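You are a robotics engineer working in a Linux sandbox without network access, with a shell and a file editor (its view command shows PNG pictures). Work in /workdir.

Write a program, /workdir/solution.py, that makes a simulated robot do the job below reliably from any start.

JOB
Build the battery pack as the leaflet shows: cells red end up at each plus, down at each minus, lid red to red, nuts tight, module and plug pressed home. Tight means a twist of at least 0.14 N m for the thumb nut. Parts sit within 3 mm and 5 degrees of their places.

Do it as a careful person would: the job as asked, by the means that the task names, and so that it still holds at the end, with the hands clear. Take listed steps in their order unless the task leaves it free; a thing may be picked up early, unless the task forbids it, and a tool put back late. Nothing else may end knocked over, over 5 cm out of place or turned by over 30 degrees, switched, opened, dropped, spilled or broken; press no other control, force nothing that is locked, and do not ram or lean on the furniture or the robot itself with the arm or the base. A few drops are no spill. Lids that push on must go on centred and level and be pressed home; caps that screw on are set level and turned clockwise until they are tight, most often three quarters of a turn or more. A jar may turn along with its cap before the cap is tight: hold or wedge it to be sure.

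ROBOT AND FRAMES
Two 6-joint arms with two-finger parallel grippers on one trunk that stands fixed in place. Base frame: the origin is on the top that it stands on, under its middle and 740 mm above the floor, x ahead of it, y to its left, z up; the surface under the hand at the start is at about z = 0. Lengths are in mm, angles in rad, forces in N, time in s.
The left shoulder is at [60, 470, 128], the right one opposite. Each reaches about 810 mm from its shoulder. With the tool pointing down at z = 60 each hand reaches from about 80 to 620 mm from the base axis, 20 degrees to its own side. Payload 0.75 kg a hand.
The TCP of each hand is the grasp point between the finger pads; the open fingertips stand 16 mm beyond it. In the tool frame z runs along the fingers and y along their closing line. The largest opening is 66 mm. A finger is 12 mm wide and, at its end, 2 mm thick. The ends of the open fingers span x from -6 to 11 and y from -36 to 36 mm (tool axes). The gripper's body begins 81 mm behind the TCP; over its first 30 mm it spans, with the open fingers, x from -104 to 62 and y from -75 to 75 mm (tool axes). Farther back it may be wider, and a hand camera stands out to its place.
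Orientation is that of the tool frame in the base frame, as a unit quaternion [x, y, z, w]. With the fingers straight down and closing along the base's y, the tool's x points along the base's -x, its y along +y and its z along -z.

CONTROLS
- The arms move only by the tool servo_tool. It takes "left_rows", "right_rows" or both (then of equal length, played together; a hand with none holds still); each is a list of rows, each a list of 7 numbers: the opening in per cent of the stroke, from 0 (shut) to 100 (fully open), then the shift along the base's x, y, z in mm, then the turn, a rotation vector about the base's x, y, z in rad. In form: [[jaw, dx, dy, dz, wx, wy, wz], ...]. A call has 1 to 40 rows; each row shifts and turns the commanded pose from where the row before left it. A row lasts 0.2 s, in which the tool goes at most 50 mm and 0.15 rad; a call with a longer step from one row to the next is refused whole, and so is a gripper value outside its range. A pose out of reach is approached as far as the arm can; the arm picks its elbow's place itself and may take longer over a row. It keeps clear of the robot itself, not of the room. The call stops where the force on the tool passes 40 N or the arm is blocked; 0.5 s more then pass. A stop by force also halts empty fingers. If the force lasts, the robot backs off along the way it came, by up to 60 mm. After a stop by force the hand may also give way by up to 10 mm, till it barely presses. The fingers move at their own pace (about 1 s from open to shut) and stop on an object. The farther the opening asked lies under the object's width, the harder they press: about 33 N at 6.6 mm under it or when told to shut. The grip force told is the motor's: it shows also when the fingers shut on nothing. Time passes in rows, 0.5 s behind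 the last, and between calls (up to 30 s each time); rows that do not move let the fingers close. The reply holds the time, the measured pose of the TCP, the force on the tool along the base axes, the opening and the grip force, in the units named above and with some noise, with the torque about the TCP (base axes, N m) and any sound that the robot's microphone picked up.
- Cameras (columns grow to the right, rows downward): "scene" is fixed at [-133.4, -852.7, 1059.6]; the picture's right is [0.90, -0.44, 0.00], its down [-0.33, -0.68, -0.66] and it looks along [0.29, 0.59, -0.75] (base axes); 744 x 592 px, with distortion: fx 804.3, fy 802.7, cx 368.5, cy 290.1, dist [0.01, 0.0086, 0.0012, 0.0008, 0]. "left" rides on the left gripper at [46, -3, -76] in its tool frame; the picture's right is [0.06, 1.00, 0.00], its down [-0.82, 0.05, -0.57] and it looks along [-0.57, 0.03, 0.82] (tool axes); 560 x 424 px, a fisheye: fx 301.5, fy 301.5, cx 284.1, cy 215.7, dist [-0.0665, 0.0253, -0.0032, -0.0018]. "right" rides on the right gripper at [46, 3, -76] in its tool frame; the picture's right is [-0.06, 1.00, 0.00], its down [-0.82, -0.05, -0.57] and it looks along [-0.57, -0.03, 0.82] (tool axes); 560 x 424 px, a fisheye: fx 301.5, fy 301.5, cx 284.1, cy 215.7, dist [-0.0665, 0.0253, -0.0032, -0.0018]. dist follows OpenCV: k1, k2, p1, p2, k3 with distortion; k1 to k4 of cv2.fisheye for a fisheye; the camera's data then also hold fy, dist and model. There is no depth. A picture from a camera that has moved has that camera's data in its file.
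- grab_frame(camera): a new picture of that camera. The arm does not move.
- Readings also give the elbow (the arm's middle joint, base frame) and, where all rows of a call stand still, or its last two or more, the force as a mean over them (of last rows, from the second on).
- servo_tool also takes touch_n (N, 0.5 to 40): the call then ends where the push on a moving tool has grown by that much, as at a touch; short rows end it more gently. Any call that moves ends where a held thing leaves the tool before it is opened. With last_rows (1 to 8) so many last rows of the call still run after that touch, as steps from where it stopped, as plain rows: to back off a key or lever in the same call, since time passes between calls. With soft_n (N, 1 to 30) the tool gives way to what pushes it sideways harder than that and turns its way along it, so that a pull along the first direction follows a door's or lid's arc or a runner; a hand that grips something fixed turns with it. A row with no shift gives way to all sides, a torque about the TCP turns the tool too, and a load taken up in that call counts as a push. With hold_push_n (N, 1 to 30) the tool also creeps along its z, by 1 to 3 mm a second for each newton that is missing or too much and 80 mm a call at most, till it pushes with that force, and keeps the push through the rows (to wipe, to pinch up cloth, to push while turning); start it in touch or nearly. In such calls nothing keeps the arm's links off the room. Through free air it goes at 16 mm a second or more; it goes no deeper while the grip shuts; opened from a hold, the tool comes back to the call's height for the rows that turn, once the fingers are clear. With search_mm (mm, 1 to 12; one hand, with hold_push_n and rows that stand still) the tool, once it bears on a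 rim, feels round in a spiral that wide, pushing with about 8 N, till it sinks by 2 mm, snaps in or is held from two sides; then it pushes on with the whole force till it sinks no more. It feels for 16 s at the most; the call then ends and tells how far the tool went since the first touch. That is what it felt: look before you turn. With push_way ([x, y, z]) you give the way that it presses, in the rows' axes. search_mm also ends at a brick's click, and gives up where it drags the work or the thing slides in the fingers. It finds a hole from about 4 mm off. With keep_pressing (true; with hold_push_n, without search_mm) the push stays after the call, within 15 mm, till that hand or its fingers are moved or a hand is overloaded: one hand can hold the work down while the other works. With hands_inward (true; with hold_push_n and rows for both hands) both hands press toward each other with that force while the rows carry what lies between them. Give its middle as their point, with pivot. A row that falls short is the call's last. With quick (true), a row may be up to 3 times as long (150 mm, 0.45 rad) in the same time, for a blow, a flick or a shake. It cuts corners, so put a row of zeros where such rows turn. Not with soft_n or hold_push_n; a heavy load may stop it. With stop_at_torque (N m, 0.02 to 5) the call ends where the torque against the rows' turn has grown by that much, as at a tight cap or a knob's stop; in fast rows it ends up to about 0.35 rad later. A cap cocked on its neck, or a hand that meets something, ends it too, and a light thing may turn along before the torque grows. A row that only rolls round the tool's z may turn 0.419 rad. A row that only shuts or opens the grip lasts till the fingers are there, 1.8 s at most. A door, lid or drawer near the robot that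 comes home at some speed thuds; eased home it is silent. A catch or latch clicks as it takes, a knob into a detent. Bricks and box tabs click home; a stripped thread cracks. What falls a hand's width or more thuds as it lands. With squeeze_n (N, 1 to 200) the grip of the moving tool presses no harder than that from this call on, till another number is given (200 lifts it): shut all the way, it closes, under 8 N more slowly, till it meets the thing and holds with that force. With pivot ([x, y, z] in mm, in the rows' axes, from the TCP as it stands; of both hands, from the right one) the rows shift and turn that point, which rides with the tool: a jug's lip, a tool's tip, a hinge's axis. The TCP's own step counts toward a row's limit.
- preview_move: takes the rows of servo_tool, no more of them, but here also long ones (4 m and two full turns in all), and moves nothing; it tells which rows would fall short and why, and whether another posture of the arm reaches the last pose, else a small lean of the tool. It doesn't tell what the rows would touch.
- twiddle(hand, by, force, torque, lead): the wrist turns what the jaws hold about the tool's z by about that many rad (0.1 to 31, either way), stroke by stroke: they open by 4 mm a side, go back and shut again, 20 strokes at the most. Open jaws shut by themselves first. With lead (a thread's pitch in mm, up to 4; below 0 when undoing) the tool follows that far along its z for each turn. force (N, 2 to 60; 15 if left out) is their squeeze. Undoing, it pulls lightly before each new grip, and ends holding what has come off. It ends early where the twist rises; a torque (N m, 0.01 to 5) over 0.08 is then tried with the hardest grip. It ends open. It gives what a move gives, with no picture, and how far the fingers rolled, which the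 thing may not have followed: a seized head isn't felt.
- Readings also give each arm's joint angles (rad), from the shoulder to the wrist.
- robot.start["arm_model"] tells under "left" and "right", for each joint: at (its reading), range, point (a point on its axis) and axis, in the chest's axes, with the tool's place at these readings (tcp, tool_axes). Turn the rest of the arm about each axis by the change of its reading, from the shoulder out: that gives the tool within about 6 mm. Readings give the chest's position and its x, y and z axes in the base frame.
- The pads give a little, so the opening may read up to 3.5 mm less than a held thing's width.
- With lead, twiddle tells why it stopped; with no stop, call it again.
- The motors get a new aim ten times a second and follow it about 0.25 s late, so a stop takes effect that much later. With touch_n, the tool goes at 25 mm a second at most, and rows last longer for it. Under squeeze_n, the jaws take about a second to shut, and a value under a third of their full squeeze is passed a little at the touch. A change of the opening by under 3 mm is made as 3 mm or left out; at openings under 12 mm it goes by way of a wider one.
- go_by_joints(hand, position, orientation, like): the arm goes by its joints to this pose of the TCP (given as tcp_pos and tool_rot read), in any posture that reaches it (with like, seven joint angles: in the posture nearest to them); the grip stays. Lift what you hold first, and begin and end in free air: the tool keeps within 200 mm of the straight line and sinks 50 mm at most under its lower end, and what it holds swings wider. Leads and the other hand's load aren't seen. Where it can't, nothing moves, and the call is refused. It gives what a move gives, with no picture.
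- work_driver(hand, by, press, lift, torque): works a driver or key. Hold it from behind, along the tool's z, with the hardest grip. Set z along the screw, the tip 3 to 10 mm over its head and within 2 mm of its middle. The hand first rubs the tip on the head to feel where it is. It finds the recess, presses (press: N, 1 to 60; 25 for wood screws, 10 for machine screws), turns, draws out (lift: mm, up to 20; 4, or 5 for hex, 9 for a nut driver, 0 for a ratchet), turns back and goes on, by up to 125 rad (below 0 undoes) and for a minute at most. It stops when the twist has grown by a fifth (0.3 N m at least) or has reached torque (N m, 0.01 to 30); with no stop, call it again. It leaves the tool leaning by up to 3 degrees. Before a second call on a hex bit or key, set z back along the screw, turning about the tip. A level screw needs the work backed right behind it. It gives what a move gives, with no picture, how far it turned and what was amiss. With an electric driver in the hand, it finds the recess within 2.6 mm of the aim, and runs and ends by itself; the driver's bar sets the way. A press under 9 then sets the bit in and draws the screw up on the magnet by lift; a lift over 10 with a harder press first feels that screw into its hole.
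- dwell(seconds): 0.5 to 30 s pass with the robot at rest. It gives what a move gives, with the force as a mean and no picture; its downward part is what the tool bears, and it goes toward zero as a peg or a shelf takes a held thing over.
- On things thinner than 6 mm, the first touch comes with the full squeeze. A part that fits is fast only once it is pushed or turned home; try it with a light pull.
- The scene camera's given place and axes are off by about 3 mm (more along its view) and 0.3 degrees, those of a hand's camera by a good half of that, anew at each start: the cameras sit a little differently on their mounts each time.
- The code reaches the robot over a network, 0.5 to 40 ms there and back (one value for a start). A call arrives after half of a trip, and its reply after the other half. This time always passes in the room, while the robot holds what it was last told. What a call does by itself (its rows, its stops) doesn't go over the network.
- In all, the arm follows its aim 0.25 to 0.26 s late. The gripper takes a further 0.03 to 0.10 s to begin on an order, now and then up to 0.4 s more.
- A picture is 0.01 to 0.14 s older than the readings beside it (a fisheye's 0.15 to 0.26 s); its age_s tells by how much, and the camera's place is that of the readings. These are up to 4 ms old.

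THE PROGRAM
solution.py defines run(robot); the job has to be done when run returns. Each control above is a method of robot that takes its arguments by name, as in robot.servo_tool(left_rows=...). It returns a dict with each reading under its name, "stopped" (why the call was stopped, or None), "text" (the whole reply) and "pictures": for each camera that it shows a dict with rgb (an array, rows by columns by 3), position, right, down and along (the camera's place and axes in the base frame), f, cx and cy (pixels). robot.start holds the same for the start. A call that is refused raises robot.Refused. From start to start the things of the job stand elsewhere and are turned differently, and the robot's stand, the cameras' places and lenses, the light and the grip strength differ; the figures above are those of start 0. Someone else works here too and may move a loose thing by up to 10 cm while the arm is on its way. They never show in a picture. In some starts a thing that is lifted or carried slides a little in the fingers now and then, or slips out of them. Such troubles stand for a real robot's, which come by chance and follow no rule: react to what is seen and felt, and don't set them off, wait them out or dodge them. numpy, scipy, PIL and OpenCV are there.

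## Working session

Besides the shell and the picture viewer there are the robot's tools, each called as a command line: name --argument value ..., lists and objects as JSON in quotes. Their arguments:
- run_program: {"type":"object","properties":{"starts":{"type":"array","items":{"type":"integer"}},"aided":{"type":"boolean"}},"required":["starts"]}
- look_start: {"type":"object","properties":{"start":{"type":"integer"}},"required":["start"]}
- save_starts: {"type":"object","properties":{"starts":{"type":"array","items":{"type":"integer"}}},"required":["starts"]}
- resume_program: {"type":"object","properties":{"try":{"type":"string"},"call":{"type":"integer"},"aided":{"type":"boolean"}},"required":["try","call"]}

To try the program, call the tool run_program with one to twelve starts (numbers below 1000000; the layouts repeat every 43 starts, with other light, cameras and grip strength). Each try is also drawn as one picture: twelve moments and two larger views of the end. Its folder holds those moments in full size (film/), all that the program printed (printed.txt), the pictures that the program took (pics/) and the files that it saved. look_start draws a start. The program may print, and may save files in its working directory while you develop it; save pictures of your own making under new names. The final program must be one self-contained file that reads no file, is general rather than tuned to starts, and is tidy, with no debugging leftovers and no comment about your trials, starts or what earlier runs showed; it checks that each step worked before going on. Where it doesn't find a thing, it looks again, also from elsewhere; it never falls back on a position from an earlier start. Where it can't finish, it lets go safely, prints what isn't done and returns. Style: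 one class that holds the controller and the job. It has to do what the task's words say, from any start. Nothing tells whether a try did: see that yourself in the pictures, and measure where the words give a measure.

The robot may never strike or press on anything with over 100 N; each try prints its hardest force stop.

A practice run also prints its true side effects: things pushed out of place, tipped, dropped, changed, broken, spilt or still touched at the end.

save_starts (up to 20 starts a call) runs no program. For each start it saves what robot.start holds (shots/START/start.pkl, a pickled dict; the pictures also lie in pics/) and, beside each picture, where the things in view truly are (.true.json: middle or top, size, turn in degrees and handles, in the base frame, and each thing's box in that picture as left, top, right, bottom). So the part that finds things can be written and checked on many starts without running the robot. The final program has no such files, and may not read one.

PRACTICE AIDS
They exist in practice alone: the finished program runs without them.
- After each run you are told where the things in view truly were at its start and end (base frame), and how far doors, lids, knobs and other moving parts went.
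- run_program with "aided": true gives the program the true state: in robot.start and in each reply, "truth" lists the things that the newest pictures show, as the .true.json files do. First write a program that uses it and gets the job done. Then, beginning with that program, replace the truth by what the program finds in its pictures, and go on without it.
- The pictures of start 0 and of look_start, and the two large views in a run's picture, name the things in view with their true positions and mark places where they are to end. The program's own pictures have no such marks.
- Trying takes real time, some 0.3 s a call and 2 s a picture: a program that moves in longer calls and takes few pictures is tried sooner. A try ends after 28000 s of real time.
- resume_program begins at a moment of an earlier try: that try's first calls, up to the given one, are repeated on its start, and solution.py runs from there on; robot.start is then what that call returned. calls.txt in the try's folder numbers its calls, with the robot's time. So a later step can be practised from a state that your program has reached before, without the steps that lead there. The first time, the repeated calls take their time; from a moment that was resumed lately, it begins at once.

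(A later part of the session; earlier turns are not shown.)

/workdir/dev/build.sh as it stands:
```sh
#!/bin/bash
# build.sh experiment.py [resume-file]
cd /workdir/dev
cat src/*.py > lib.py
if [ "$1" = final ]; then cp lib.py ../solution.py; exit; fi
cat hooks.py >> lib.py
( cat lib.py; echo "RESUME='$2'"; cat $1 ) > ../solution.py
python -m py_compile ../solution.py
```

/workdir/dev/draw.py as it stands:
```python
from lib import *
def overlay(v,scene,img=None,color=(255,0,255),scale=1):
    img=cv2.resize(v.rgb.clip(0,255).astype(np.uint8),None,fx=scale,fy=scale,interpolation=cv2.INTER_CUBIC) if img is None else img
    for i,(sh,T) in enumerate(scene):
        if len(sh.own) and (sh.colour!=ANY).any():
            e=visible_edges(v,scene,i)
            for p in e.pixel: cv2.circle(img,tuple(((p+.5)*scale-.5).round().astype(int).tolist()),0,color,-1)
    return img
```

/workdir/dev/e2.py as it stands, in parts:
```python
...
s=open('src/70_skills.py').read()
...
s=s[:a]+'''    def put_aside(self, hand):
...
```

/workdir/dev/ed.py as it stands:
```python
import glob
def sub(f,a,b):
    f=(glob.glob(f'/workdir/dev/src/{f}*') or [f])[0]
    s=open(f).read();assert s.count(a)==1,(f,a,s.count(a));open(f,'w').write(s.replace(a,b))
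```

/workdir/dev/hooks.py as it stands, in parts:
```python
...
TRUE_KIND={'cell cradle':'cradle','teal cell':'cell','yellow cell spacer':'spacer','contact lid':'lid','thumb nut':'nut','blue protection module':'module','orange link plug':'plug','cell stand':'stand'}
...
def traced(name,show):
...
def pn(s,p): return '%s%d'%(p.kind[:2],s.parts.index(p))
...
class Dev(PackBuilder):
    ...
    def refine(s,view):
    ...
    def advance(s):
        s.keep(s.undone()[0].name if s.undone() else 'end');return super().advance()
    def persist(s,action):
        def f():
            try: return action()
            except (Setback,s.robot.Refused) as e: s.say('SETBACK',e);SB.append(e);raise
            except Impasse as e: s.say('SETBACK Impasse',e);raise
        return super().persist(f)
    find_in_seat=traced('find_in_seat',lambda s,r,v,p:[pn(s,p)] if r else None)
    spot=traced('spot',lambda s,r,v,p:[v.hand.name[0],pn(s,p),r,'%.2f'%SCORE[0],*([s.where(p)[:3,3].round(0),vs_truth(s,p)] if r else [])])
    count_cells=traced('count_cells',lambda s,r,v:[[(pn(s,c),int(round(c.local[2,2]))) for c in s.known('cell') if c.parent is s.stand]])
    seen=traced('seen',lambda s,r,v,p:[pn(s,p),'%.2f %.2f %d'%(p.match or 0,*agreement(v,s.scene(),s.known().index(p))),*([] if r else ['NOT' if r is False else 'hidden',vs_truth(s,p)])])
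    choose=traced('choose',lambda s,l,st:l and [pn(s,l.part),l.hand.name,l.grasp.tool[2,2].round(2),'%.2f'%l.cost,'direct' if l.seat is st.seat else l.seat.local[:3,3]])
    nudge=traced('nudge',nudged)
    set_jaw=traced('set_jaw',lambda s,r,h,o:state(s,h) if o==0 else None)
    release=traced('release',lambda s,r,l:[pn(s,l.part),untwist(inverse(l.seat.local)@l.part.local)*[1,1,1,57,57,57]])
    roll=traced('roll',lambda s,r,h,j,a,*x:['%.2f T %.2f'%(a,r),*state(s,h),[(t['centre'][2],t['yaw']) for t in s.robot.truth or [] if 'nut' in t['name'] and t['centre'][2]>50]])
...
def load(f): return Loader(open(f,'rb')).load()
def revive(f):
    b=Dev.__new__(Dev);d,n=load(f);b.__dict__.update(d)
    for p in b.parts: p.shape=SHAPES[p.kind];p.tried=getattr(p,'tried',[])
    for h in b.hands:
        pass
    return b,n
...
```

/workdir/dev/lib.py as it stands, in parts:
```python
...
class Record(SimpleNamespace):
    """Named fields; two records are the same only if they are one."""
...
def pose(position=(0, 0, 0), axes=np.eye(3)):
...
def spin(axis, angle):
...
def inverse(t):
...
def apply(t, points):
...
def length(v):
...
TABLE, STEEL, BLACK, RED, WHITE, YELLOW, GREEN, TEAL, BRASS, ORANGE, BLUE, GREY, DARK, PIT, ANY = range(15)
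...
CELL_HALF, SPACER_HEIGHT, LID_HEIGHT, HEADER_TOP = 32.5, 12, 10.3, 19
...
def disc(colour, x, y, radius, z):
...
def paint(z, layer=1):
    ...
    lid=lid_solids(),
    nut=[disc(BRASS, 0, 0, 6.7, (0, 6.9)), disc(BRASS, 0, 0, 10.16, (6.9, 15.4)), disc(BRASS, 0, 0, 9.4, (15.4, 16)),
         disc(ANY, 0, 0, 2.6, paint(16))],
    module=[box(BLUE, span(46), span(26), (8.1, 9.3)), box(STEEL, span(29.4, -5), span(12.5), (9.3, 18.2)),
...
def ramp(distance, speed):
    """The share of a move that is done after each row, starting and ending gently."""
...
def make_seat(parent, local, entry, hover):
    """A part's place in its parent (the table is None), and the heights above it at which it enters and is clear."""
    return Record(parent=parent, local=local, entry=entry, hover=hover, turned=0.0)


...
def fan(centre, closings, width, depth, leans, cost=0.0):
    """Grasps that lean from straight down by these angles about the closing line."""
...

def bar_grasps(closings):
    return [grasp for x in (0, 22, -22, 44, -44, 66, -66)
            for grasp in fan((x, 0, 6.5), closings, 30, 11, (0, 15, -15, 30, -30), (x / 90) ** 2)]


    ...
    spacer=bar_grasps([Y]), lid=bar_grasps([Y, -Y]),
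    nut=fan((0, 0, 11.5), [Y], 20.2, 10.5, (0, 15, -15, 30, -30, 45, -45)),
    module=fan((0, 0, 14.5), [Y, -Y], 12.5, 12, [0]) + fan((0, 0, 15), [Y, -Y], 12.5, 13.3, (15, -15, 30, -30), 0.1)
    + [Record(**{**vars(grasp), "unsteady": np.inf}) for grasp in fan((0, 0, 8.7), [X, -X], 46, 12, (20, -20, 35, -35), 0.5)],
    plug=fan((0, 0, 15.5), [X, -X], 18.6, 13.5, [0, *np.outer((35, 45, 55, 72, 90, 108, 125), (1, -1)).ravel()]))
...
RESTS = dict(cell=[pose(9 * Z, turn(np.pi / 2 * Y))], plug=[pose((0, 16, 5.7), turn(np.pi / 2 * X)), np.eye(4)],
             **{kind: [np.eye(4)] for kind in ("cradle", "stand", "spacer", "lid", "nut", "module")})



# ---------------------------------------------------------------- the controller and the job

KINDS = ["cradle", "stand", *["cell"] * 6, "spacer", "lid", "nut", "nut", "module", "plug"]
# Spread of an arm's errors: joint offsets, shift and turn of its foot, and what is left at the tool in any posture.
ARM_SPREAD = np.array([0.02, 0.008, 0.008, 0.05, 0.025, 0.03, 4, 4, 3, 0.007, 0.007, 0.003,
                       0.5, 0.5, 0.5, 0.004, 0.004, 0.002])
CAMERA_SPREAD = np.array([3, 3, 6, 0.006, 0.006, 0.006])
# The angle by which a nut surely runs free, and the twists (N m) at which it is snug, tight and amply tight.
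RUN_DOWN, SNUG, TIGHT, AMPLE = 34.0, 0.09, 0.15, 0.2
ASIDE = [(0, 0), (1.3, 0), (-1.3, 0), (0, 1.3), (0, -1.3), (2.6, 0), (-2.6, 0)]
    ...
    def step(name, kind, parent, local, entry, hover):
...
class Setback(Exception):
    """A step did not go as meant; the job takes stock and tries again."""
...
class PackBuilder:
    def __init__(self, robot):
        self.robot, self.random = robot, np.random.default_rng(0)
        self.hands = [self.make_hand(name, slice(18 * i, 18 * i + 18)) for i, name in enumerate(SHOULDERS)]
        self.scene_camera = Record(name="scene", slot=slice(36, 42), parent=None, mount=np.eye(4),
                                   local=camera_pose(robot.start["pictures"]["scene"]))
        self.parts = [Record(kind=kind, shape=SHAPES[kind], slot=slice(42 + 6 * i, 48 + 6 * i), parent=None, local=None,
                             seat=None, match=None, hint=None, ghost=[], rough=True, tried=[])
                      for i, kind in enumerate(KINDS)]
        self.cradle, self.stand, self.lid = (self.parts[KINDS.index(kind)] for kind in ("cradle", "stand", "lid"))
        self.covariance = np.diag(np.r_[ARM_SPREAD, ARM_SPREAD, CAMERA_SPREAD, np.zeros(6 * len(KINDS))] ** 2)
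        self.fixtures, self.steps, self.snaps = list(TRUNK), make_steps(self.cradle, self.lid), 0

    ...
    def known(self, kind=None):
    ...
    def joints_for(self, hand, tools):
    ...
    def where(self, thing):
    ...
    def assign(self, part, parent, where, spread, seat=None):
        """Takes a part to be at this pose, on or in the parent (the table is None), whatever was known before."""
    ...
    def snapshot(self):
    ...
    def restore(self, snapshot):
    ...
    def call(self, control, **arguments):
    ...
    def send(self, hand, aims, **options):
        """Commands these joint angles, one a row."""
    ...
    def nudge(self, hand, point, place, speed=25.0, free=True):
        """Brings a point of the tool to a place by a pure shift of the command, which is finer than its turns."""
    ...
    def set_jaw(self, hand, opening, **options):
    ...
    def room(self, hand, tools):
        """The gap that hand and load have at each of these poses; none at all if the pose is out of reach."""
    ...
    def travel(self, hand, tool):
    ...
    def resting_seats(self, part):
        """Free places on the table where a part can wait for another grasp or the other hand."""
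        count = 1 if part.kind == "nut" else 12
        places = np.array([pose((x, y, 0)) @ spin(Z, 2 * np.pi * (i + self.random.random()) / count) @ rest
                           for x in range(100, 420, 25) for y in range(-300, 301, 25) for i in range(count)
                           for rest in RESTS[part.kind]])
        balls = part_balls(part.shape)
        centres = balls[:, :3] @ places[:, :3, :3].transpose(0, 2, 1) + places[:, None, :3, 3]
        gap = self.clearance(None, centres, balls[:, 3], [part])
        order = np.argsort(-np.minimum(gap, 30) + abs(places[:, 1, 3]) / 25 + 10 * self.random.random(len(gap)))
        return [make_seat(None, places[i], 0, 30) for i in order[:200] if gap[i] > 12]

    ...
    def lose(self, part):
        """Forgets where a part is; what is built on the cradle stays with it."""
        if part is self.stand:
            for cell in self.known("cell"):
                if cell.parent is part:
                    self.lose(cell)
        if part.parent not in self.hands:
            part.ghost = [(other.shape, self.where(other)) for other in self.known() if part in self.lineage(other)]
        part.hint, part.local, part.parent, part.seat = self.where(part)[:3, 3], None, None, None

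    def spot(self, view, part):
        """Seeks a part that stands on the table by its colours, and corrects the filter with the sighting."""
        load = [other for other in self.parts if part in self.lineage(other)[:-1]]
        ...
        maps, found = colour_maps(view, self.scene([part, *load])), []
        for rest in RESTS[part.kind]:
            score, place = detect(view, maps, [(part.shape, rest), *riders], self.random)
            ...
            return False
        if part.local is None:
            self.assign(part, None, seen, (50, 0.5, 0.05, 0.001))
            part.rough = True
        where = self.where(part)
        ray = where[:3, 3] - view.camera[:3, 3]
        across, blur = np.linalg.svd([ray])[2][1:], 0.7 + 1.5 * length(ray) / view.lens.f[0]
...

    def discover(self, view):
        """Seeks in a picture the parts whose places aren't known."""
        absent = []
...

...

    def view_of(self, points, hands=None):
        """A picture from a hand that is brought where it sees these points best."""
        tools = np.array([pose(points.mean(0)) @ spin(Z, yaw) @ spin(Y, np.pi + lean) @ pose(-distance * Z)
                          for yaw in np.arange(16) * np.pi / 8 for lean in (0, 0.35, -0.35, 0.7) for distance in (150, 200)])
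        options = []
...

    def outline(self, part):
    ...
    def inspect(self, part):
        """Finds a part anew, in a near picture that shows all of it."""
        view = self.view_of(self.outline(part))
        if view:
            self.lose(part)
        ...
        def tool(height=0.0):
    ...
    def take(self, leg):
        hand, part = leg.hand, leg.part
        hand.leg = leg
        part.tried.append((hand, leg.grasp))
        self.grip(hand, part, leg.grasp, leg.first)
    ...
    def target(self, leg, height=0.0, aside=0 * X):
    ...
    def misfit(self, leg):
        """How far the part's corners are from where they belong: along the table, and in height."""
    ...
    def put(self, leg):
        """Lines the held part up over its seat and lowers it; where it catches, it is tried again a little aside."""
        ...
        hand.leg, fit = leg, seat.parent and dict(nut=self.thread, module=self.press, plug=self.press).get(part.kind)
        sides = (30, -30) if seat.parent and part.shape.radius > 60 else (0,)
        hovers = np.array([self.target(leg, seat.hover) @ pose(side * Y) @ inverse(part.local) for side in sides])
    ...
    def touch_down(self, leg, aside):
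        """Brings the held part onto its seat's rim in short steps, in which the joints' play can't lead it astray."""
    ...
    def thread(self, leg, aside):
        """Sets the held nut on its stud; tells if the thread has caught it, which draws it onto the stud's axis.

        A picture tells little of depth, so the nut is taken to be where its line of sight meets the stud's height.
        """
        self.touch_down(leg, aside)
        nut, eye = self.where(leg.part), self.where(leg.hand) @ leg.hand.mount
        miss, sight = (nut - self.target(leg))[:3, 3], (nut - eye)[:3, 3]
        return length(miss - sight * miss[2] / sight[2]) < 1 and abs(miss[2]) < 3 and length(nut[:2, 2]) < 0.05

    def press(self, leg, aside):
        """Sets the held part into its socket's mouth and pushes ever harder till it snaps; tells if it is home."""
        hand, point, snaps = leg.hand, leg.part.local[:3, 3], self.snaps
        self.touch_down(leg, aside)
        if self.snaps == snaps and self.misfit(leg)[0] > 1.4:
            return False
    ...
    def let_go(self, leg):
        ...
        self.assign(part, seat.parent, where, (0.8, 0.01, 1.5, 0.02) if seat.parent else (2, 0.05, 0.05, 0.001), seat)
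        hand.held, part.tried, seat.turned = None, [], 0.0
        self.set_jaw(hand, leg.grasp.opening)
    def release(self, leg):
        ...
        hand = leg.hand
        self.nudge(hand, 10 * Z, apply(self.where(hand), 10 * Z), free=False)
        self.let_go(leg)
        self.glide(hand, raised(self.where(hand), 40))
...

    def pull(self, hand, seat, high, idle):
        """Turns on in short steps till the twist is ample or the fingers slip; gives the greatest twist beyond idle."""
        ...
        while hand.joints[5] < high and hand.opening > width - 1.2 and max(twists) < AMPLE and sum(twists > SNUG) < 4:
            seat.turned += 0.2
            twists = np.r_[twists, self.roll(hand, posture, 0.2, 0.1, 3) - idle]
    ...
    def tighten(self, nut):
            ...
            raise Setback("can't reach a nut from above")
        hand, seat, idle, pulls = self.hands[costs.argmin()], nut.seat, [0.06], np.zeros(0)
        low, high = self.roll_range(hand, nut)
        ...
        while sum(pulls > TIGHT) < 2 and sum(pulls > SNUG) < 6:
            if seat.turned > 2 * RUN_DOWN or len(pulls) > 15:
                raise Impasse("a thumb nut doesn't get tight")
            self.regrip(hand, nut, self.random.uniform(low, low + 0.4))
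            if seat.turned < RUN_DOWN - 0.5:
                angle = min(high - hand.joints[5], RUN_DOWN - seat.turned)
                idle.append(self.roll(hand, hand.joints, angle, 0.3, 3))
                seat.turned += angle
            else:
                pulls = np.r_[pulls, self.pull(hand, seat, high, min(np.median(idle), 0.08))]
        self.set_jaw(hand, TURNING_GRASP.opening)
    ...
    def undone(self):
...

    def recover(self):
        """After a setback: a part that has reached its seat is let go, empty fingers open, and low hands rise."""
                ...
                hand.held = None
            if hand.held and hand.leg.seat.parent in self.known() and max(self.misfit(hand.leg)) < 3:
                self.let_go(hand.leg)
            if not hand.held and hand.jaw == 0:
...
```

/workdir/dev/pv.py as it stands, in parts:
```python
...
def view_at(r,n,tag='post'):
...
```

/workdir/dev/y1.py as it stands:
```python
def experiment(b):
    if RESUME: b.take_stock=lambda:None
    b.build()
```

View /workdir/dev/m1.png

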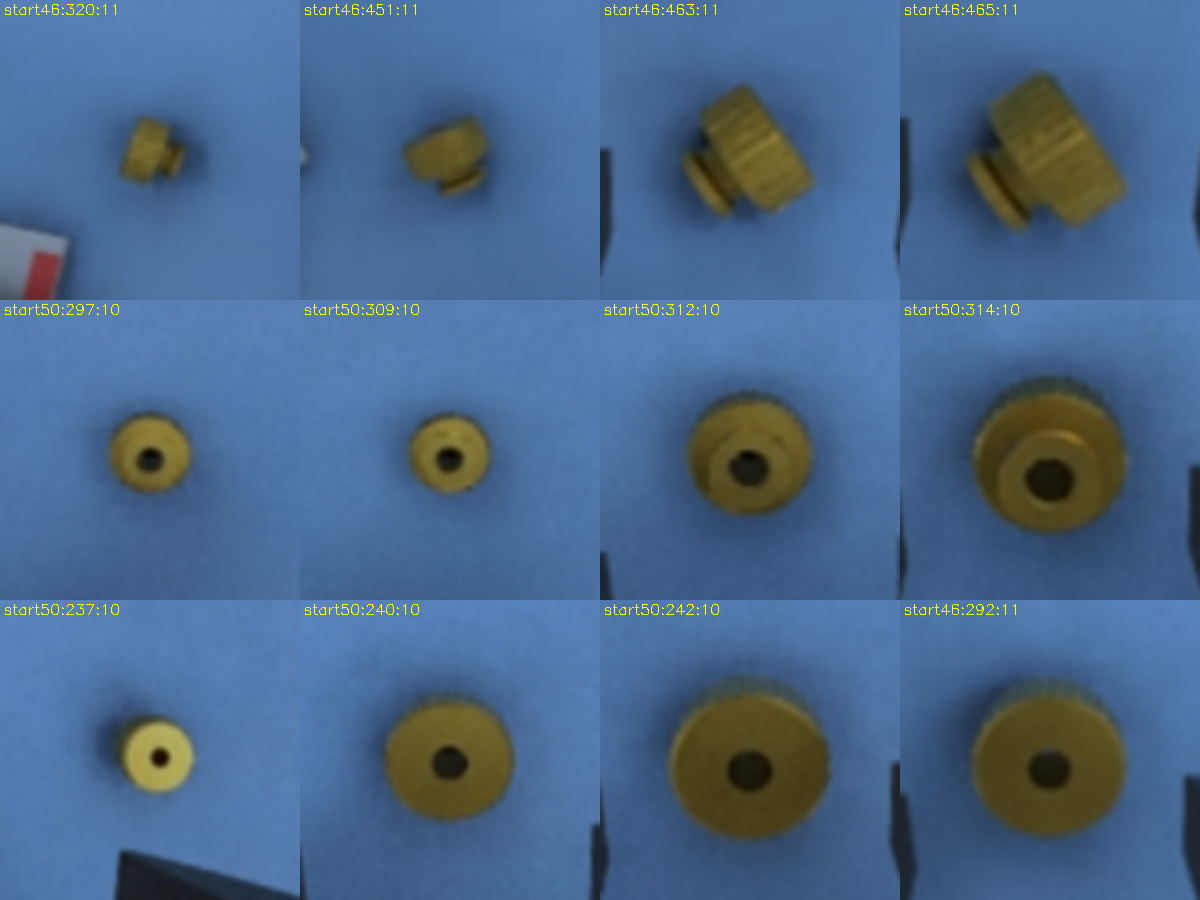

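```bash
cd /workdir/dev; export OMP_NUM_THREADS=1; cp -r src /tmp/src_041; python - <<'EOF'
from ed import sub
sub('20','''    nut=[disc(BRASS, 0, 0, 6.7, (0, 6.9)), disc(BRASS, 0, 0, 10.16, (6.9, 15.4)), disc(BRASS, 0, 0, 9.4, (15.4, 16)),
         disc(ANY, 0, 0, 2.6, paint(16))],''','''    nut=[disc(BRASS, 0, 0, 6.7, (0, 2.1)), disc(BRASS, 0, 0, 4.9, (2.1, 6.9)), disc(BRASS, 0, 0, 10.16, (6.9, 15.4)),
         disc(BRASS, 0, 0, 9.4, (15.4, 16)), disc(ANY, 0, 0, 2.6, paint(16)), disc(ANY, 0, 0, 2.6, paint(0, 0))],''')
sub('45','''def bar_grasps(''','''def for_relay(grasps):
    """Grasps that serve only to lay a part down elsewhere, not to fit it."""
    return [Record(**{**vars(grasp), "unsteady": np.inf}) for grasp in grasps]


def bar_grasps(''')
sub('45','''    nut=fan((0, 0, 11.5), [Y], 20.2, 10.5, (0, 15, -15, 30, -30, 45, -45)),''','''    nut=fan((0, 0, 11.5), [Y], 20.2, 10.5, [0]) + for_relay(
        fan((0, 0, 11.5), [Y], 20.2, 10.5, (15, -15, 30, -30, 45, -45)) + fan((0, 0, 9), [Y], 20.2, 13, (140, -140))),''')
sub('45','''    + [Record(**{**vars(grasp), "unsteady": np.inf}) for grasp in fan((0, 0, 8.7), [X, -X], 46, 12, (20, -20, 35, -35), 0.5)],''','''    + for_relay(fan((0, 0, 8.7), [X, -X], 46, 12, (20, -20, 35, -35), 0.5)),''')
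sub('45','''"nut", "module")})
''','''"nut", "module")})
# How else it may lie once it has been dropped.
TUMBLES = dict(cell=[pose(CELL_HALF * Z), pose(CELL_HALF * Z) @ spin(Y, np.pi)],
               nut=[pose(height * Z) @ spin(Y, tilt) @ pose(-8 * Z)
                    for height, tilt in ((9.6, np.pi / 3), (10.16, np.pi / 2), (8, np.pi))])


def rests_of(part):
    return RESTS[part.kind] + TUMBLES.get(part.kind, []) * part.dropped
''')
sub('50','''rough=True, tried=[])''','''rough=True, dropped=False, tried=[])''')
sub('50','''RUN_DOWN, SNUG, TIGHT, AMPLE = 34.0, 0.09, 0.15, 0.2''','''FIRST_TURN, RUN_DOWN, SNUG, TIGHT, AMPLE = 0.7, 34.0, 0.09, 0.15, 0.2''')
sub('50','''# The angle by which a nut surely runs free, and the twists''','''# The angles after which a nut holds on its stud and up to which it runs free, and the twists''')
sub('60','''        count = 1 if part.kind == "nut" else 12
''','''        count = 1 if part.kind == "nut" and not part.dropped else 12
''')
sub('60','''for rest in RESTS[part.kind]])''','''for rest in rests_of(part)])''')
sub('65','''        part.hint, part.local, part.parent, part.seat =''','''        part.dropped |= part.parent not in (None, self.stand) or part.seat is not None
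        part.hint, part.local, part.parent, part.seat =''')
sub('65','''        for rest in RESTS[part.kind]:''','''        for rest in rests_of(part):''')
sub('65','''        if part.local is None:
            self.assign(part, None, seen, (50''','''        if part.local is None:
            likely = [(value, where) for value, where in found if value > score - 0.2]
            if len(likely) > 1:
                seen = max(likely, key=lambda pair: pair[0] + 2 * self.try_out(view, part, pair[1]))[1]
            self.assign(part, None, seen, (50''')
sub('65','''    def discover(self, view):''','''    def try_out(self, view, part, where):
        """The share of a lost part's edges that a picture would show if the part lay on the table like this."""
        before = self.snapshot()
        self.assign(part, None, where, (1.5, 0.2, 0.05, 0.001))
        self.refine(view)
        match = part.match or 0.0
        self.restore(before)
        view.camera = self.where(view.hand) @ view.hand.mount
        return match

    def discover(self, view):''')
sub('65','''    def view_of(self, points, hands=None):''','''    def view_of(self, points, hands=None, leans=(0, 0.35, -0.35, 0.7), distances=(150, 200)):''')
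sub('65','''for lean in (0, 0.35, -0.35, 0.7) for distance in (150, 200)])''','''for lean in leans for distance in distances])''')
sub('65','''        """Finds a part anew, in a near picture that shows all of it."""
        view = self.view_of(self.outline(part))
''','''        """Finds a part anew, in a near picture that shows all of it; a dropped nut is looked at from its side."""
        aslant = part.dropped and part.kind == "nut" and self.view_of(self.outline(part), None, (-0.5, -0.7), (70, 90))
        view = aslant or self.view_of(self.outline(part))
''')
sub('70','''        """Sets the held nut on its stud; tells if the thread has caught it, which draws it onto the stud's axis.
''','''        """Sets the held nut on its stud and, if the thread has drawn it onto its axis, starts it; tells if it has.
''')
sub('70','''        self.touch_down(leg, aside)
        nut, eye = self.where(leg.part), self.where(leg.hand) @ leg.hand.mount
        miss, sight = (nut - self.target(leg))[:3, 3], (nut - eye)[:3, 3]
        return length(miss - sight * miss[2] / sight[2]) < 1 and abs(miss[2]) < 3 and length(nut[:2, 2]) < 0.05
''','''        self.touch_down(leg, aside)
        hand, nut = leg.hand, self.where(leg.part)
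        miss, sight = (nut - self.target(leg))[:3, 3], (nut - self.where(hand) @ hand.mount)[:3, 3]
        if length(miss - sight * miss[2] / sight[2]) > 1 or abs(miss[2]) > 3 or length(nut[:2, 2]) > 0.05:
            return False
        turned = self.joints_for(hand, nut @ spin(Z, -FIRST_TURN) @ inverse(leg.part.local))
        leg.seat.turned = FIRST_TURN
        self.send(hand, hand.command + np.outer(ramp(FIRST_TURN, 1), turned - hand.joints))
        return True
''')
sub('70','''        hand.held, part.tried, seat.turned = None, [], 0.0''','''        hand.held, part.tried = None, []''')
sub('70','''        sides = (30, -30) if''','''        seat.turned = 0.0
        sides = (30, -30) if''')
sub('70','''        self.nudge(hand, 10 * Z, apply(self.where(hand), 10 * Z), free=False)
        self.let_go(leg)''','''        if not leg.seat.turned:
            self.nudge(hand, 10 * Z, apply(self.where(hand), 10 * Z), free=False)
        self.let_go(leg)''')
sub('70','''            if hand.held and hand.leg.seat.parent in self.known() and max(self.misfit(hand.leg)) < 3:
                self.let_go(hand.leg)''','''            if hand.held and self.arrived(hand.leg):
                self.let_go(hand.leg)''')
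sub('70','''    def recover(self):''','''    def arrived(self, leg):
        if leg.part.kind == "nut":
            return leg.seat.turned > 0
        return leg.seat.parent in self.known() and max(self.misfit(leg)) < 3

    def recover(self):''')
sub('70','''        hand.leg = leg
        part.tried''','''        hand.leg, leg.seat.turned = leg, 0.0
        part.tried''')
sub('70','''        seat.turned = 0.0
        sides''','''        sides''')
sub('hooks.py',"p.tried=getattr(p,'tried',[])","p.tried=getattr(p,'tried',[]);p.dropped=getattr(p,'dropped',False)")
sub('hooks.py',"    find_in_seat=traced(","    try_out=traced('try_out',lambda s,r,v,p,w:[pn(s,p),'tilt %.0f'%np.degrees(np.arccos(w[2,2].clip(-1,1))),'%.2f'%r,[(t['centre'],t['tilt']) for t in s.robot.truth or [] if TRUE_KIND.get(t['name'])==p.kind and length(t['centre']-w[:3,3])<40]])\n    find_in_seat=traced(")
EOF
./build.sh y1.py; cat > n6.py <<'EOF'
from pv import *
class R:
    truth=None;n=0
    def say(s,*a):
        if 'fit' not in a[0]: real_print(*a)
os.chdir('/tmp')
for a in sys.argv[1:]:
    r,n,i=a.split(':');r='/workdir/runs/'+r;b,v=view_at(r,int(n));p=b.parts[int(i)];b.robot=R();b.robot.truth=[c[3]['truth'] for c in load(r+'/calls.pkl') if c[0]<=int(n) and c[3].get('truth')][-1]
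    real_print(a);b.lose(p);p.dropped=True;b.spot(v,p);real_print('   ->',p.local is not None and np.degrees(np.arccos(p.local[2,2].clip(-1,1))).round())
EOF
python n6.py 041_start46:320:11 041_start46:451:11 041_start46:463:11 041_start46:465:11 041_start50:297:10 041_start50:309:10 041_start50:312:10 041_start50:314:10 041_start50:237:10 041_start50:240:10 041_start50:242:10 041_start46:292:11
```

```text
041_start46:320:11
  try_out nu11 tilt 0 0.33 [([284.0, 84.0, 10.0], 90)]
  try_out nu11 tilt 60 0.54 [([284.0, 84.0, 10.0], 90)]
  try_out nu11 tilt 90 0.82 [([284.0, 84.0, 10.0], 90)]
  try_out nu11 tilt 180 0.55 [([284.0, 84.0, 10.0], 90)]
  spot l nu11 True 0.90 [295.  80.  10.] [-3.  4. -0.]
   -> 90.0
041_start46:451:11
  try_out nu11 tilt 0 0.46 [([284.0, 84.0, 10.0], 90)]
  try_out nu11 tilt 60 0.48 [([284.0, 84.0, 10.0], 90)]
  try_out nu11 tilt 90 0.77 [([284.0, 84.0, 10.0], 90)]
  try_out nu11 tilt 180 0.45 [([284.0, 84.0, 10.0], 90)]
  spot l nu11 True 0.94 [296.  82.  10.] [-4.  3. -0.]
   -> 90.0
041_start46:463:11
  try_out nu11 tilt 0 0.36 [([284.0, 84.0, 10.0], 90)]
  try_out nu11 tilt 60 0.24 [([284.0, 84.0, 10.0], 90)]
  try_out nu11 tilt 90 0.83 [([284.0, 84.0, 10.0], 90)]
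  try_out nu11 tilt 180 0.32 [([284.0, 84.0, 10.0], 90)]
  spot l nu11 True 0.97 [295.  84.  10.] [-3.  2. -0.]
   -> 90.0
041_start46:465:11
  try_out nu11 tilt 0 0.33 [([284.0, 84.0, 10.0], 90)]
  try_out nu11 tilt 60 0.21 [([284.0, 84.0, 10.0], 90)]
  try_out nu11 tilt 90 0.88 [([284.0, 84.0, 10.0], 90)]
  try_out nu11 tilt 180 0.30 [([284.0, 84.0, 10.0], 90)]
  spot l nu11 True 0.98 [295.  83.  10.] [-3.  2. -0.]
   -> 90.0
041_start50:297:10
  try_out nu10 tilt 0 0.93 [([156.0, -88.0, 8.0], 180)]
  try_out nu10 tilt 60 0.57 [([156.0, -88.0, 8.0], 180)]
  try_out nu10 tilt 90 0.39 [([156.0, -88.0, 8.0], 180)]
  try_out nu10 tilt 180 0.88 [([156.0, -88.0, 8.0], 180)]
  spot r nu10 True 1.00 [157. -87.   0.] [-1. -1.  0.]
   -> 0.0
041_start50:309:10
  try_out nu10 tilt 0 0.91 [([205.0, -121.0, 8.0], 180)]
  try_out nu10 tilt 60 0.45 [([205.0, -121.0, 8.0], 180)]
  try_out nu10 tilt 90 0.42 [([205.0, -121.0, 8.0], 180)]
  try_out nu10 tilt 180 0.89 [([205.0, -121.0, 8.0], 180)]
  spot r nu10 True 1.00 [ 206. -119.    0.] [-1. -2.  0.]
   -> 0.0
041_start50:312:10
  try_out nu10 tilt 0 0.78 [([205.0, -121.0, 8.0], 180)]
  try_out nu10 tilt 60 0.37 [([205.0, -121.0, 8.0], 180)]
  try_out nu10 tilt 90 0.26 [([205.0, -121.0, 8.0], 180)]
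  try_out nu10 tilt 180 0.81 [([205.0, -121.0, 8.0], 180)]
  spot r nu10 True 0.99 [ 207. -118.   16.] [-2. -3. -0.]
   -> 180.0
041_start50:314:10
  try_out nu10 tilt 0 0.78 [([205.0, -121.0, 8.0], 180)]
  try_out nu10 tilt 60 0.30 [([205.0, -121.0, 8.0], 180)]
  try_out nu10 tilt 90 0.26 [([205.0, -121.0, 8.0], 180)]
  try_out nu10 tilt 180 0.91 [([205.0, -121.0, 8.0], 180)]
  spot r nu10 True 1.00 [ 208. -119.   16.] [-3. -2. -0.]
   -> 180.0
041_start50:237:10
  try_out nu10 tilt 0 0.70 [([344.0, -61.0, 8.0], 0)]
  try_out nu10 tilt 60 0.58 [([344.0, -61.0, 8.0], 0)]
  try_out nu10 tilt 90 0.50 [([344.0, -61.0, 8.0], 0)]
  try_out nu10 tilt 180 0.69 [([344.0, -61.0, 8.0], 0)]
  spot r nu10 True 1.00 [344. -58.   0.] [ 0. -3.  0.]
   -> 0.0
041_start50:240:10
  try_out nu10 tilt 0 0.86 [([344.0, -61.0, 8.0], 0)]
  try_out nu10 tilt 60 0.41 [([344.0, -61.0, 8.0], 0)]
  try_out nu10 tilt 90 0.36 [([344.0, -61.0, 8.0], 0)]
  try_out nu10 tilt 180 0.56 [([344.0, -61.0, 8.0], 0)]
  spot r nu10 True 1.00 [346. -59.   0.] [-2. -2.  0.]
   -> 0.0
041_start50:242:10
  try_out nu10 tilt 0 0.91 [([344.0, -61.0, 8.0], 0)]
  try_out nu10 tilt 60 0.41 [([344.0, -61.0, 8.0], 0)]
  try_out nu10 tilt 90 0.22 [([344.0, -61.0, 8.0], 0)]
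  try_out nu10 tilt 180 0.50 [([344.0, -61.0, 8.0], 0)]
  spot r nu10 True 1.00 [346. -58.   0.] [-2. -3.  0.]
   -> 0.0
041_start46:292:11
  try_out nu11 tilt 0 0.87 [([261.0, -185.0, 8.0], 0)]
  try_out nu11 tilt 60 0.49 [([261.0, -185.0, 8.0], 0)]
  try_out nu11 tilt 90 0.31 [([261.0, -185.0, 8.0], 0)]
  try_out nu11 tilt 180 0.43 [([261.0, -185.0, 8.0], 0)]
  spot r nu11 True 0.99 [ 262. -187.    0.] [-1.  2.  0.]
   -> 0.0
```

```bash
cd /workdir/dev; export OMP_NUM_THREADS=1; python - <<'EOF'
from ed import sub
sub('70','''        hand.leg, leg.seat.turned = leg, 0.0
''','''        hand.leg, part.turned = leg, 0.0
''')
sub('70','''        leg.seat.turned = FIRST_TURN''','''        leg.part.turned = FIRST_TURN''')
sub('70','''        if not leg.seat.turned:''','''        if not leg.part.turned:''')
sub('70','''            return leg.seat.turned > 0''','''            return leg.part.turned > 0''')
sub('70','''    def pull(self, hand, seat, high, idle):''','''    def pull(self, hand, nut, high, idle):''')
sub('70','''            seat.turned += 0.2''','''            nut.turned += 0.2''')
sub('70','''        hand, seat, idle, pulls = self.hands[costs.argmin()], nut.seat, [0.06], np.zeros(0)''','''        hand, idle, pulls = self.hands[costs.argmin()], [0.06], np.zeros(0)''')
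sub('70','''            if seat.turned > 2 * RUN_DOWN''','''            if nut.turned > 2 * RUN_DOWN''')
sub('70','''            if seat.turned < RUN_DOWN - 0.5:
                angle = min(high - hand.joints[5], RUN_DOWN - seat.turned)''','''            if nut.turned < RUN_DOWN - 0.5:
                angle = min(high - hand.joints[5], RUN_DOWN - nut.turned)''')
sub('70','''                seat.turned += angle''','''                nut.turned += angle''')
sub('70','''self.pull(hand, seat, high''','''self.pull(hand, nut, high''')
sub('45',''', hover=hover, turned=0.0)''',''', hover=hover)''')
sub('50','''dropped=False, tried=[])''','''dropped=False, tried=[], turned=0.0)''')
sub('hooks.py',"p.dropped=getattr(p,'dropped',False)","p.dropped=getattr(p,'dropped',False);p.turned=getattr(p,'turned',0.0)")
EOF
grep -n "turned" src/*.py | cut -c1-150; cat y4.py
cat > y7.py <<'EOF'
KIND,COUNT='nut',6
def experiment(b):
    b.take_stock=lambda:None
    rnd=np.random.default_rng(b.robot.n);left=[COUNT];put=b.put
    def dropping(leg):
        hand=leg.hand
        if leg.part.kind!=KIND or leg.seat.parent is None or not left[0]: return put(leg)
        left[0]-=1
        for _ in range(200):
            seat=rnd.choice(b.resting_seats(leg.part));tool=pose(seat.local[:3,3]*[1,1,0]+rnd.uniform(70,110)*Z)@spin(Z,rnd.uniform(-3,3))@spin(Y,np.pi+rnd.uniform(-.9,.9))
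            if b.room(hand,tool[None])[0]>45 and seat.local[0,3]>170: break
        b.travel(hand,tool);b.set_jaw(hand,50);b.call('dwell',seconds=2)
        b.say('DROPPED',[(t['centre'],t['tilt']) for t in b.robot.truth if TRUE_KIND.get(t['name'])==KIND])
        raise Setback('test drop')
    b.put=dropping
    choose=b.choose
    def both(step):
        d=[p for p in b.known(KIND) if p.dropped and p.parent is None and step.kind==KIND]
        if not d: return choose(step)
        known=b.known;b.known=lambda kind=None:d if kind==KIND else known(kind)
        try: return choose(step)
        finally: del b.known
    b.choose=both
    b.persist(b.take_stock)
    for _ in range(60):
        try: b.recover() if _ and bad else None;bad=False;b.advance()
        except Setback as e: b.say('SETBACK',e);bad=True
        if not left[0] and b.undone()[0].tight is False: break
    b.persist(b.advance)
EOF
./build.sh y7.py /workdir/runs/041_start50/ck_237.pkl
```

```text
src/35_detect.py:130:    found = [improved(place + [0, 0, turned], radius / np.array([3, 5, 10]))
src/35_detect.py:131:             for place in distinct(places[good], scores[good], radius, 3) for turned in np.arange(8) * np.pi / 4]
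src/50_state.py:53:                             seat=None, match=None, hint=None, ghost=[], rough=True, dropped=False, tried=[], turned=0.0)
src/55_motion.py:46:        turned = moved & (way == -hand.way)
src/55_motion.py:47:        hand.play = (hand.play + 0.1 * turned * (slack * way - hand.play)).clip(0.4 * PLAY, 2.5 * PLAY)
src/70_skills.py:57:        hand.leg, part.turned = leg, 0.0
src/70_skills.py:137:        turned = self.joints_for(hand, nut @ spin(Z, -FIRST_TURN) @ inverse(leg.part.local))
src/70_skills.py:138:        leg.part.turned = FIRST_TURN
src/70_skills.py:139:        self.send(hand, hand.command + np.outer(ramp(FIRST_TURN, 1), turned - hand.joints))
src/70_skills.py:170:        if not leg.part.turned:
src/70_skills.py:216:            nut.turned += 0.2
src/70_skills.py:232:            if nut.turned > 2 * RUN_DOWN or len(pulls) > 15:
src/70_skills.py:235:            if nut.turned < RUN_DOWN - 0.5:
src/70_skills.py:236:                angle = min(high - hand.joints[5], RUN_DOWN - nut.turned)
src/70_skills.py:238:                nut.turned += angle
src/70_skills.py:297:            return leg.part.turned > 0
def experiment(b):
    b.take_stock();b.find_missing()
    for kind in ('nut','nut','module','plug','spacer','lid','cell','cell','cell'):
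        try:
            part=[p for p in b.known(kind) if not getattr(p,'gone',0)][0];part.gone=1
            if b.lineage(part)[0].rough: b.inspect(b.lineage(part)[0])
            part=[p for p in b.known(kind) if not getattr(p,'gone2',0)][0];part.gone2=1
            G=GRASPS[kind];costs,best=b.grasp_costs(part,[b.where(part)],G);h,g,_=np.unravel_index(costs.argmin(),costs.shape)
            leg=Record(part=part,hand=b.hands[h],grasp=G[g],first=EQUALS[kind][best[h,g,0]]);hand=leg.hand
            b.take(leg);b.glide(hand,raised(b.where(hand),b.random.uniform(50,110)))
            if kind=='cell':
                s=max(b.resting_seats(part),key=lambda s:-length(s.local[:2,3]-hand.shoulder[:2]-[200,-np.sign(hand.shoulder[1])*250]))
                b.travel(hand,pose((*(s.local-b.where(part))[:2,3],0))@b.where(hand))
            at=b.where(part);b.set_jaw(hand,hand.opening+10);hand.held=None;b.lose(part);b.robot.dwell(seconds=3)
            b.look(hand);t1=b.robot.truth;b.park(hand);b.picture(b.scene_camera)
            T=[t for t in b.robot.truth+t1 if TRUE_KIND.get(t['name'])==kind]
            t=min(T,key=lambda t:length(np.array(t['centre'])[:2]-at[:2,3])) if T else None
            b.say('DROP',kind,at[:3,3].round(),'tilt %.0f'%np.degrees(np.arccos(at[2,2].clip(-1,1))),t and (t['centre'],t['tilt']))
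        except (Setback,IndexError) as e: b.say('DROP fail',kind,e);b.recover()
    for h in b.hands: b.park(h)
```

resume_program --try "041_start50" --call 237 --aided true

```text
start 50: the program ran to its end; ended at 1232 s after 357 calls; force stops 0; side effects: none; picture: runs/043_start50/film.png
truly, at the start (base frame, mm): cell cradle middle [241.0, 64.0, 45.0], turned 63.0 degrees; teal cell middle [331.0, 300.0, 9.0], turned 168.0 degrees; teal cell middle [221.0, 322.0, 38.0], turned -44.0 degrees; teal cell middle [216.0, 246.0, 38.0], turned 6.0 degrees; teal cell middle [219.0, 284.0, 38.0], turned 56.0 degrees; teal cell middle [261.0, 319.0, 38.0], turned 106.0 degrees; teal cell middle [256.0, 243.0, 38.0], turned 156.0 degrees; yellow cell spacer middle [120.0, -54.0, 6.0], turned 92.0 degrees; contact lid middle [223.0, -165.0, 10.0], turned -108.0 degrees; thumb nut middle [344.0, -61.0, 8.0], turned -90.0 degrees; thumb nut middle [419.0, -108.0, 8.0], turned -54.0 degrees; blue protection module middle [287.0, 465.0, 9.0], turned -44.0 degrees; orange link plug middle [427.0, -158.0, 6.0], turned -31.0 degrees; battery pack leaflet middle [495.0, 144.0, 133.0], turned -86.0 degrees; cell stand middle [239.0, 283.0, 10.0], turned -94.0 degrees
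truly, at the end (base frame, mm): cell cradle middle [241.0, 64.0, 45.0], turned 63.0 degrees; teal cell middle [256.0, 93.0, 43.0], turned 153.0 degrees; teal cell middle [266.0, 113.0, 43.0], turned -128.0 degrees; teal cell middle [236.0, 54.0, 43.0], turned 28.0 degrees; teal cell middle [246.0, 74.0, 43.0], turned 31.0 degrees; teal cell middle [216.0, 15.0, 43.0], turned -9.0 degrees; teal cell middle [226.0, 35.0, 43.0], turned 88.0 degrees; yellow cell spacer middle [241.0, 65.0, 69.0], turned 63.0 degrees; contact lid middle [241.0, 65.0, 85.0], turned 63.0 degrees; thumb nut middle [358.0, 1.0, 10.0], turned 158.0 degrees; thumb nut middle [419.0, -108.0, 8.0], turned -54.0 degrees; blue protection module middle [287.0, 465.0, 9.0], turned -44.0 degrees; orange link plug middle [427.0, -158.0, 6.0], turned -31.0 degrees; battery pack leaflet middle [495.0, 144.0, 133.0], turned -86.0 degrees; cell stand middle [238.0, 283.0, 10.0], turned -94.0 degrees
ny setbacks in a row")
<run_path>.Impasse: too many setbacks in a row

9 setbacks; real 504 s
```

```bash
cd /workdir/dev; grep -v "  fit\|nudge\|go_by" ../runs/043_start50/log.txt | cut -c1-160 | head -150
```

```text
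237 == checkpoint set on thumb nut 1
237   choose nu10 right -1.0 0.14 direct
240   seen nu10 0.85 0.87 1458
242   seen nu10 0.89 0.86 2164
246   set_jaw F [-2. -2. -0.] w 19.3
248   seen nu10 0.97 0.75 3031
251 ! dwell [] None
251 DROPPED [([247.0, -62.0, 10.0], 90), ([419.0, -108.0, 8.0], 0)]
251 SETBACK test drop
254 == checkpoint set on thumb nut 1
256   seen nu10 0.10 0.18 310 NOT [ 41. -59. -88.]
256   try_out nu10 tilt 0 0.69 [([247.0, -62.0, 10.0], 90)]
256   try_out nu10 tilt 60 0.63 [([247.0, -62.0, 10.0], 90)]
256   try_out nu10 tilt 90 0.58 [([247.0, -62.0, 10.0], 90)]
256   try_out nu10 tilt 180 0.74 [([247.0, -62.0, 10.0], 90)]
256   spot s nu10 True 0.98 [252. -58.  16.] [-5. -4.  2.]
259   seen nu10 0.24 0.11 866 NOT [106. -78. -88.]
259   try_out nu10 tilt 0 0.30 [([312.0, -81.0, 10.0], 90)]
259   try_out nu10 tilt 60 0.22 [([312.0, -81.0, 10.0], 90)]
259   try_out nu10 tilt 90 0.75 [([312.0, -81.0, 10.0], 90)]
259   try_out nu10 tilt 180 0.23 [([312.0, -81.0, 10.0], 90)]
259   spot r nu10 True 0.92 [320. -84.  10.] [-2. -2. -0.]
259 == checkpoint set on thumb nut 1
259 SETBACK no way to bring the nut to its place
262 == checkpoint set on thumb nut 1
262 SETBACK no way to bring the nut to its place
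265 == checkpoint set on thumb nut 1
265 SETBACK no way to bring the nut to its place
268 == checkpoint set on thumb nut 1
268 SETBACK no way to bring the nut to its place
270 == checkpoint set on thumb nut 1
270 SETBACK no way to bring the nut to its place
272 == checkpoint set on thumb nut 1
272 SETBACK no way to bring the nut to its place
274 == checkpoint set on thumb nut 1
274 SETBACK no way to bring the nut to its place
276 == checkpoint set on thumb nut 1
276 SETBACK no way to bring the nut to its place
278 == checkpoint set on thumb nut 1
278 SETBACK no way to bring the nut to its place
280 == checkpoint set on thumb nut 1
280   choose nu10 right 0.77 5.36 [268.71 -54.94  10.16]
283   seen nu10 0.73 0.66 2115
285   seen nu10 0.77 0.66 2694
289   set_jaw F [ 1. -0. -1.] w 19.5
291   seen nu10 0.66 0.80 2739
294   seen nu10 0.75 0.65 2760
296   seen nu10 0.79 0.65 2746
298   seen nu10 0.65 0.59 2747
298   seen nu10 0.66 0.60 2730
298   lower True [1.4 0.3]
302   seen nu10 0.77 0.65 2366
302   release nu10 [-0.    0.12  2.09  0.93 -0.   -0.  ]
302 == checkpoint set on thumb nut 1
302   choose nu10 left -0.71 2.71 [325. -50.   0.]
307   seen nu10 0.64 0.64 1862
309   seen nu10 0.77 0.56 2529
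312   set_jaw F [-4.  5.  0.] w 19.3
314   seen nu10 0.86 0.86 2792
317   seen nu10 0.73 0.80 2791
317   seen nu10 0.78 0.81 2781
319   seen nu10 0.46 0.80 2779
319   seen nu10 0.50 0.80 2791
319   seen nu10 0.64 0.81 2737
321   seen nu10 0.52 0.81 2739
321   seen nu10 0.59 0.81 2718
321   lower True [1.8 2.4]
325   seen nu10 0.58 0.87 1794
325   release nu10 [ 1.31 -1.14  0.    0.   -0.    0.59]
325 == checkpoint set on thumb nut 1
325   choose nu10 right -1.0 0.13 direct
329   seen nu10 0.87 0.88 1428
331   seen nu10 0.91 0.84 2287
334   set_jaw F [1. 0. 6.] w 19.3
336   seen nu10 0.86 0.76 2990
340 ! dwell [] None
340 DROPPED [([295.0, -23.0, 10.0], 90), ([419.0, -108.0, 8.0], 0)]
340 SETBACK test drop
343 == checkpoint set on thumb nut 1
346   seen nu10 0.00 0.18 311 NOT [ 89. -20. -88.]
346   try_out nu10 tilt 0 0.66 [([295.0, -23.0, 10.0], 90)]
346   try_out nu10 tilt 60 0.52 [([295.0, -23.0, 10.0], 90)]
346   try_out nu10 tilt 90 0.84 [([295.0, -23.0, 10.0], 90)]
346   try_out nu10 tilt 180 0.57 [([295.0, -23.0, 10.0], 90)]
346   spot s nu10 True 0.97 [301. -13.  10.] [-2. -3. -0.]
349   seen nu10 0.00 0.00 0 hidden [ 89. -20. -88.]
349   try_out nu10 tilt 0 0.38 [([295.0, -23.0, 10.0], 90)]
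349   try_out nu10 tilt 60 0.66 [([295.0, -23.0, 10.0], 90)]
349   try_out nu10 tilt 90 0.37 [([295.0, -23.0, 10.0], 90)]
349   try_out nu10 tilt 180 0.38 [([295.0, -23.0, 10.0], 90)]
349   spot r nu10 True 0.97 [295. -14.   6.] [-0. -2.  0.]
349 == checkpoint set on thumb nut 1
349   choose nu10 right -0.97 2.01 [325. -50.   0.]
353   seen nu10 0.28 0.68 1492
355   seen nu10 0.31 0.69 2263
358   set_jaw F [-1. -1.  2.] w 21.4
360   seen nu10 0.39 0.72 3312
360   seen nu10 0.41 0.71 3336
363   seen nu10 0.38 0.71 3319
365   seen nu10 0.40 0.71 3322
367   seen nu10 0.36 0.64 3315
367   lower True [1.6 1.6]
371   seen nu10 0.17 0.60 1916 NOT [-2.  2.  2.]
371   seen nu10 0.00 0.00 0 hidden [119. -44. -88.]
371   try_out nu10 tilt 0 0.38 [([325.0, -47.0, 10.0], 54)]
371   try_out nu10 tilt 60 0.46 [([325.0, -47.0, 10.0], 54)]
371   try_out nu10 tilt 90 0.22 [([325.0, -47.0, 10.0], 54)]
371   try_out nu10 tilt 180 0.26 [([325.0, -47.0, 10.0], 54)]
371   spot r nu10 True 0.92 [320. -49.   6.] [-1. -2.  0.]
371 SETBACK the nut is not where it was
374 == checkpoint set on thumb nut 1
377   seen nu10 0.00 0.00 0 hidden [119. -44. -88.]
377   try_out nu10 tilt 0 0.31 [([325.0, -47.0, 10.0], 54)]
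377   try_out nu10 tilt 60 0.73 [([325.0, -47.0, 10.0], 54)]
377   try_out nu10 tilt 90 0.28 [([325.0, -47.0, 10.0], 54)]
377   try_out nu10 tilt 180 0.29 [([325.0, -47.0, 10.0], 54)]
377   spot r nu10 True 0.88 [320. -49.   6.] [-1. -2.  0.]
377 == checkpoint set on thumb nut 1
377   choose nu10 right -0.71 2.51 [325. -50.   0.]
381   seen nu10 0.79 0.88 1594
383   seen nu10 0.86 0.87 2279
386   set_jaw F [0. 0. 3.] w 19.3
388   seen nu10 0.78 0.88 2882
391   seen nu10 0.80 0.85 2854
393   seen nu10 0.60 0.87 2839
393   seen nu10 0.67 0.87 2803
395   seen nu10 0.62 0.88 2808
395   lower True [0.5 1.5]
399   seen nu10 0.63 0.91 1638
399   release nu10 [0.61 0.61 0.   0.   0.   0.21]
399 == checkpoint set on thumb nut 1
399   choose nu10 right -1.0 0.12 direct
403   seen nu10 0.95 0.88 1432
405   seen nu10 0.89 0.86 2175
408   set_jaw F [-2. -2.  4.] w 19.1
410   seen nu10 0.95 0.78 2985
413 ! dwell [] None
413 DROPPED [([344.0, -15.0, 8.0], 180), ([419.0, -108.0, 8.0], 0)]
413 SETBACK test drop
416 == checkpoint set on thumb nut 1
418   seen nu10 0.00 0.18 311 NOT [138. -12. -90.]
418   try_out nu10 tilt 0 0.79 [([344.0, -15.0, 8.0], 180)]
418   try_out nu10 tilt 60 0.86 [([344.0, -15.0, 8.0], 180)]
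418   try_out nu10 tilt 90 0.70 [([344.0, -15.0, 8.0], 180)]
418   try_out nu10 tilt 180 0.80 [([344.0, -15.0, 8.0], 180)]
418   spot s nu10 True 0.97 [348. -10.   6.] [ 2. -1. -2.]
421   seen nu10 0.00 0.00 0 hidden [138. -12. -90.]
421   try_out nu10 tilt 0 0.44 [([344.0, -15.0, 8.0], 180)]
421   try_out nu10 tilt 60 0.30 [([344.0, -15.0, 8.0], 180)]
421   try_out nu10 tilt 90 0.39 [([344.0, -15.0, 8.0], 180)]
```

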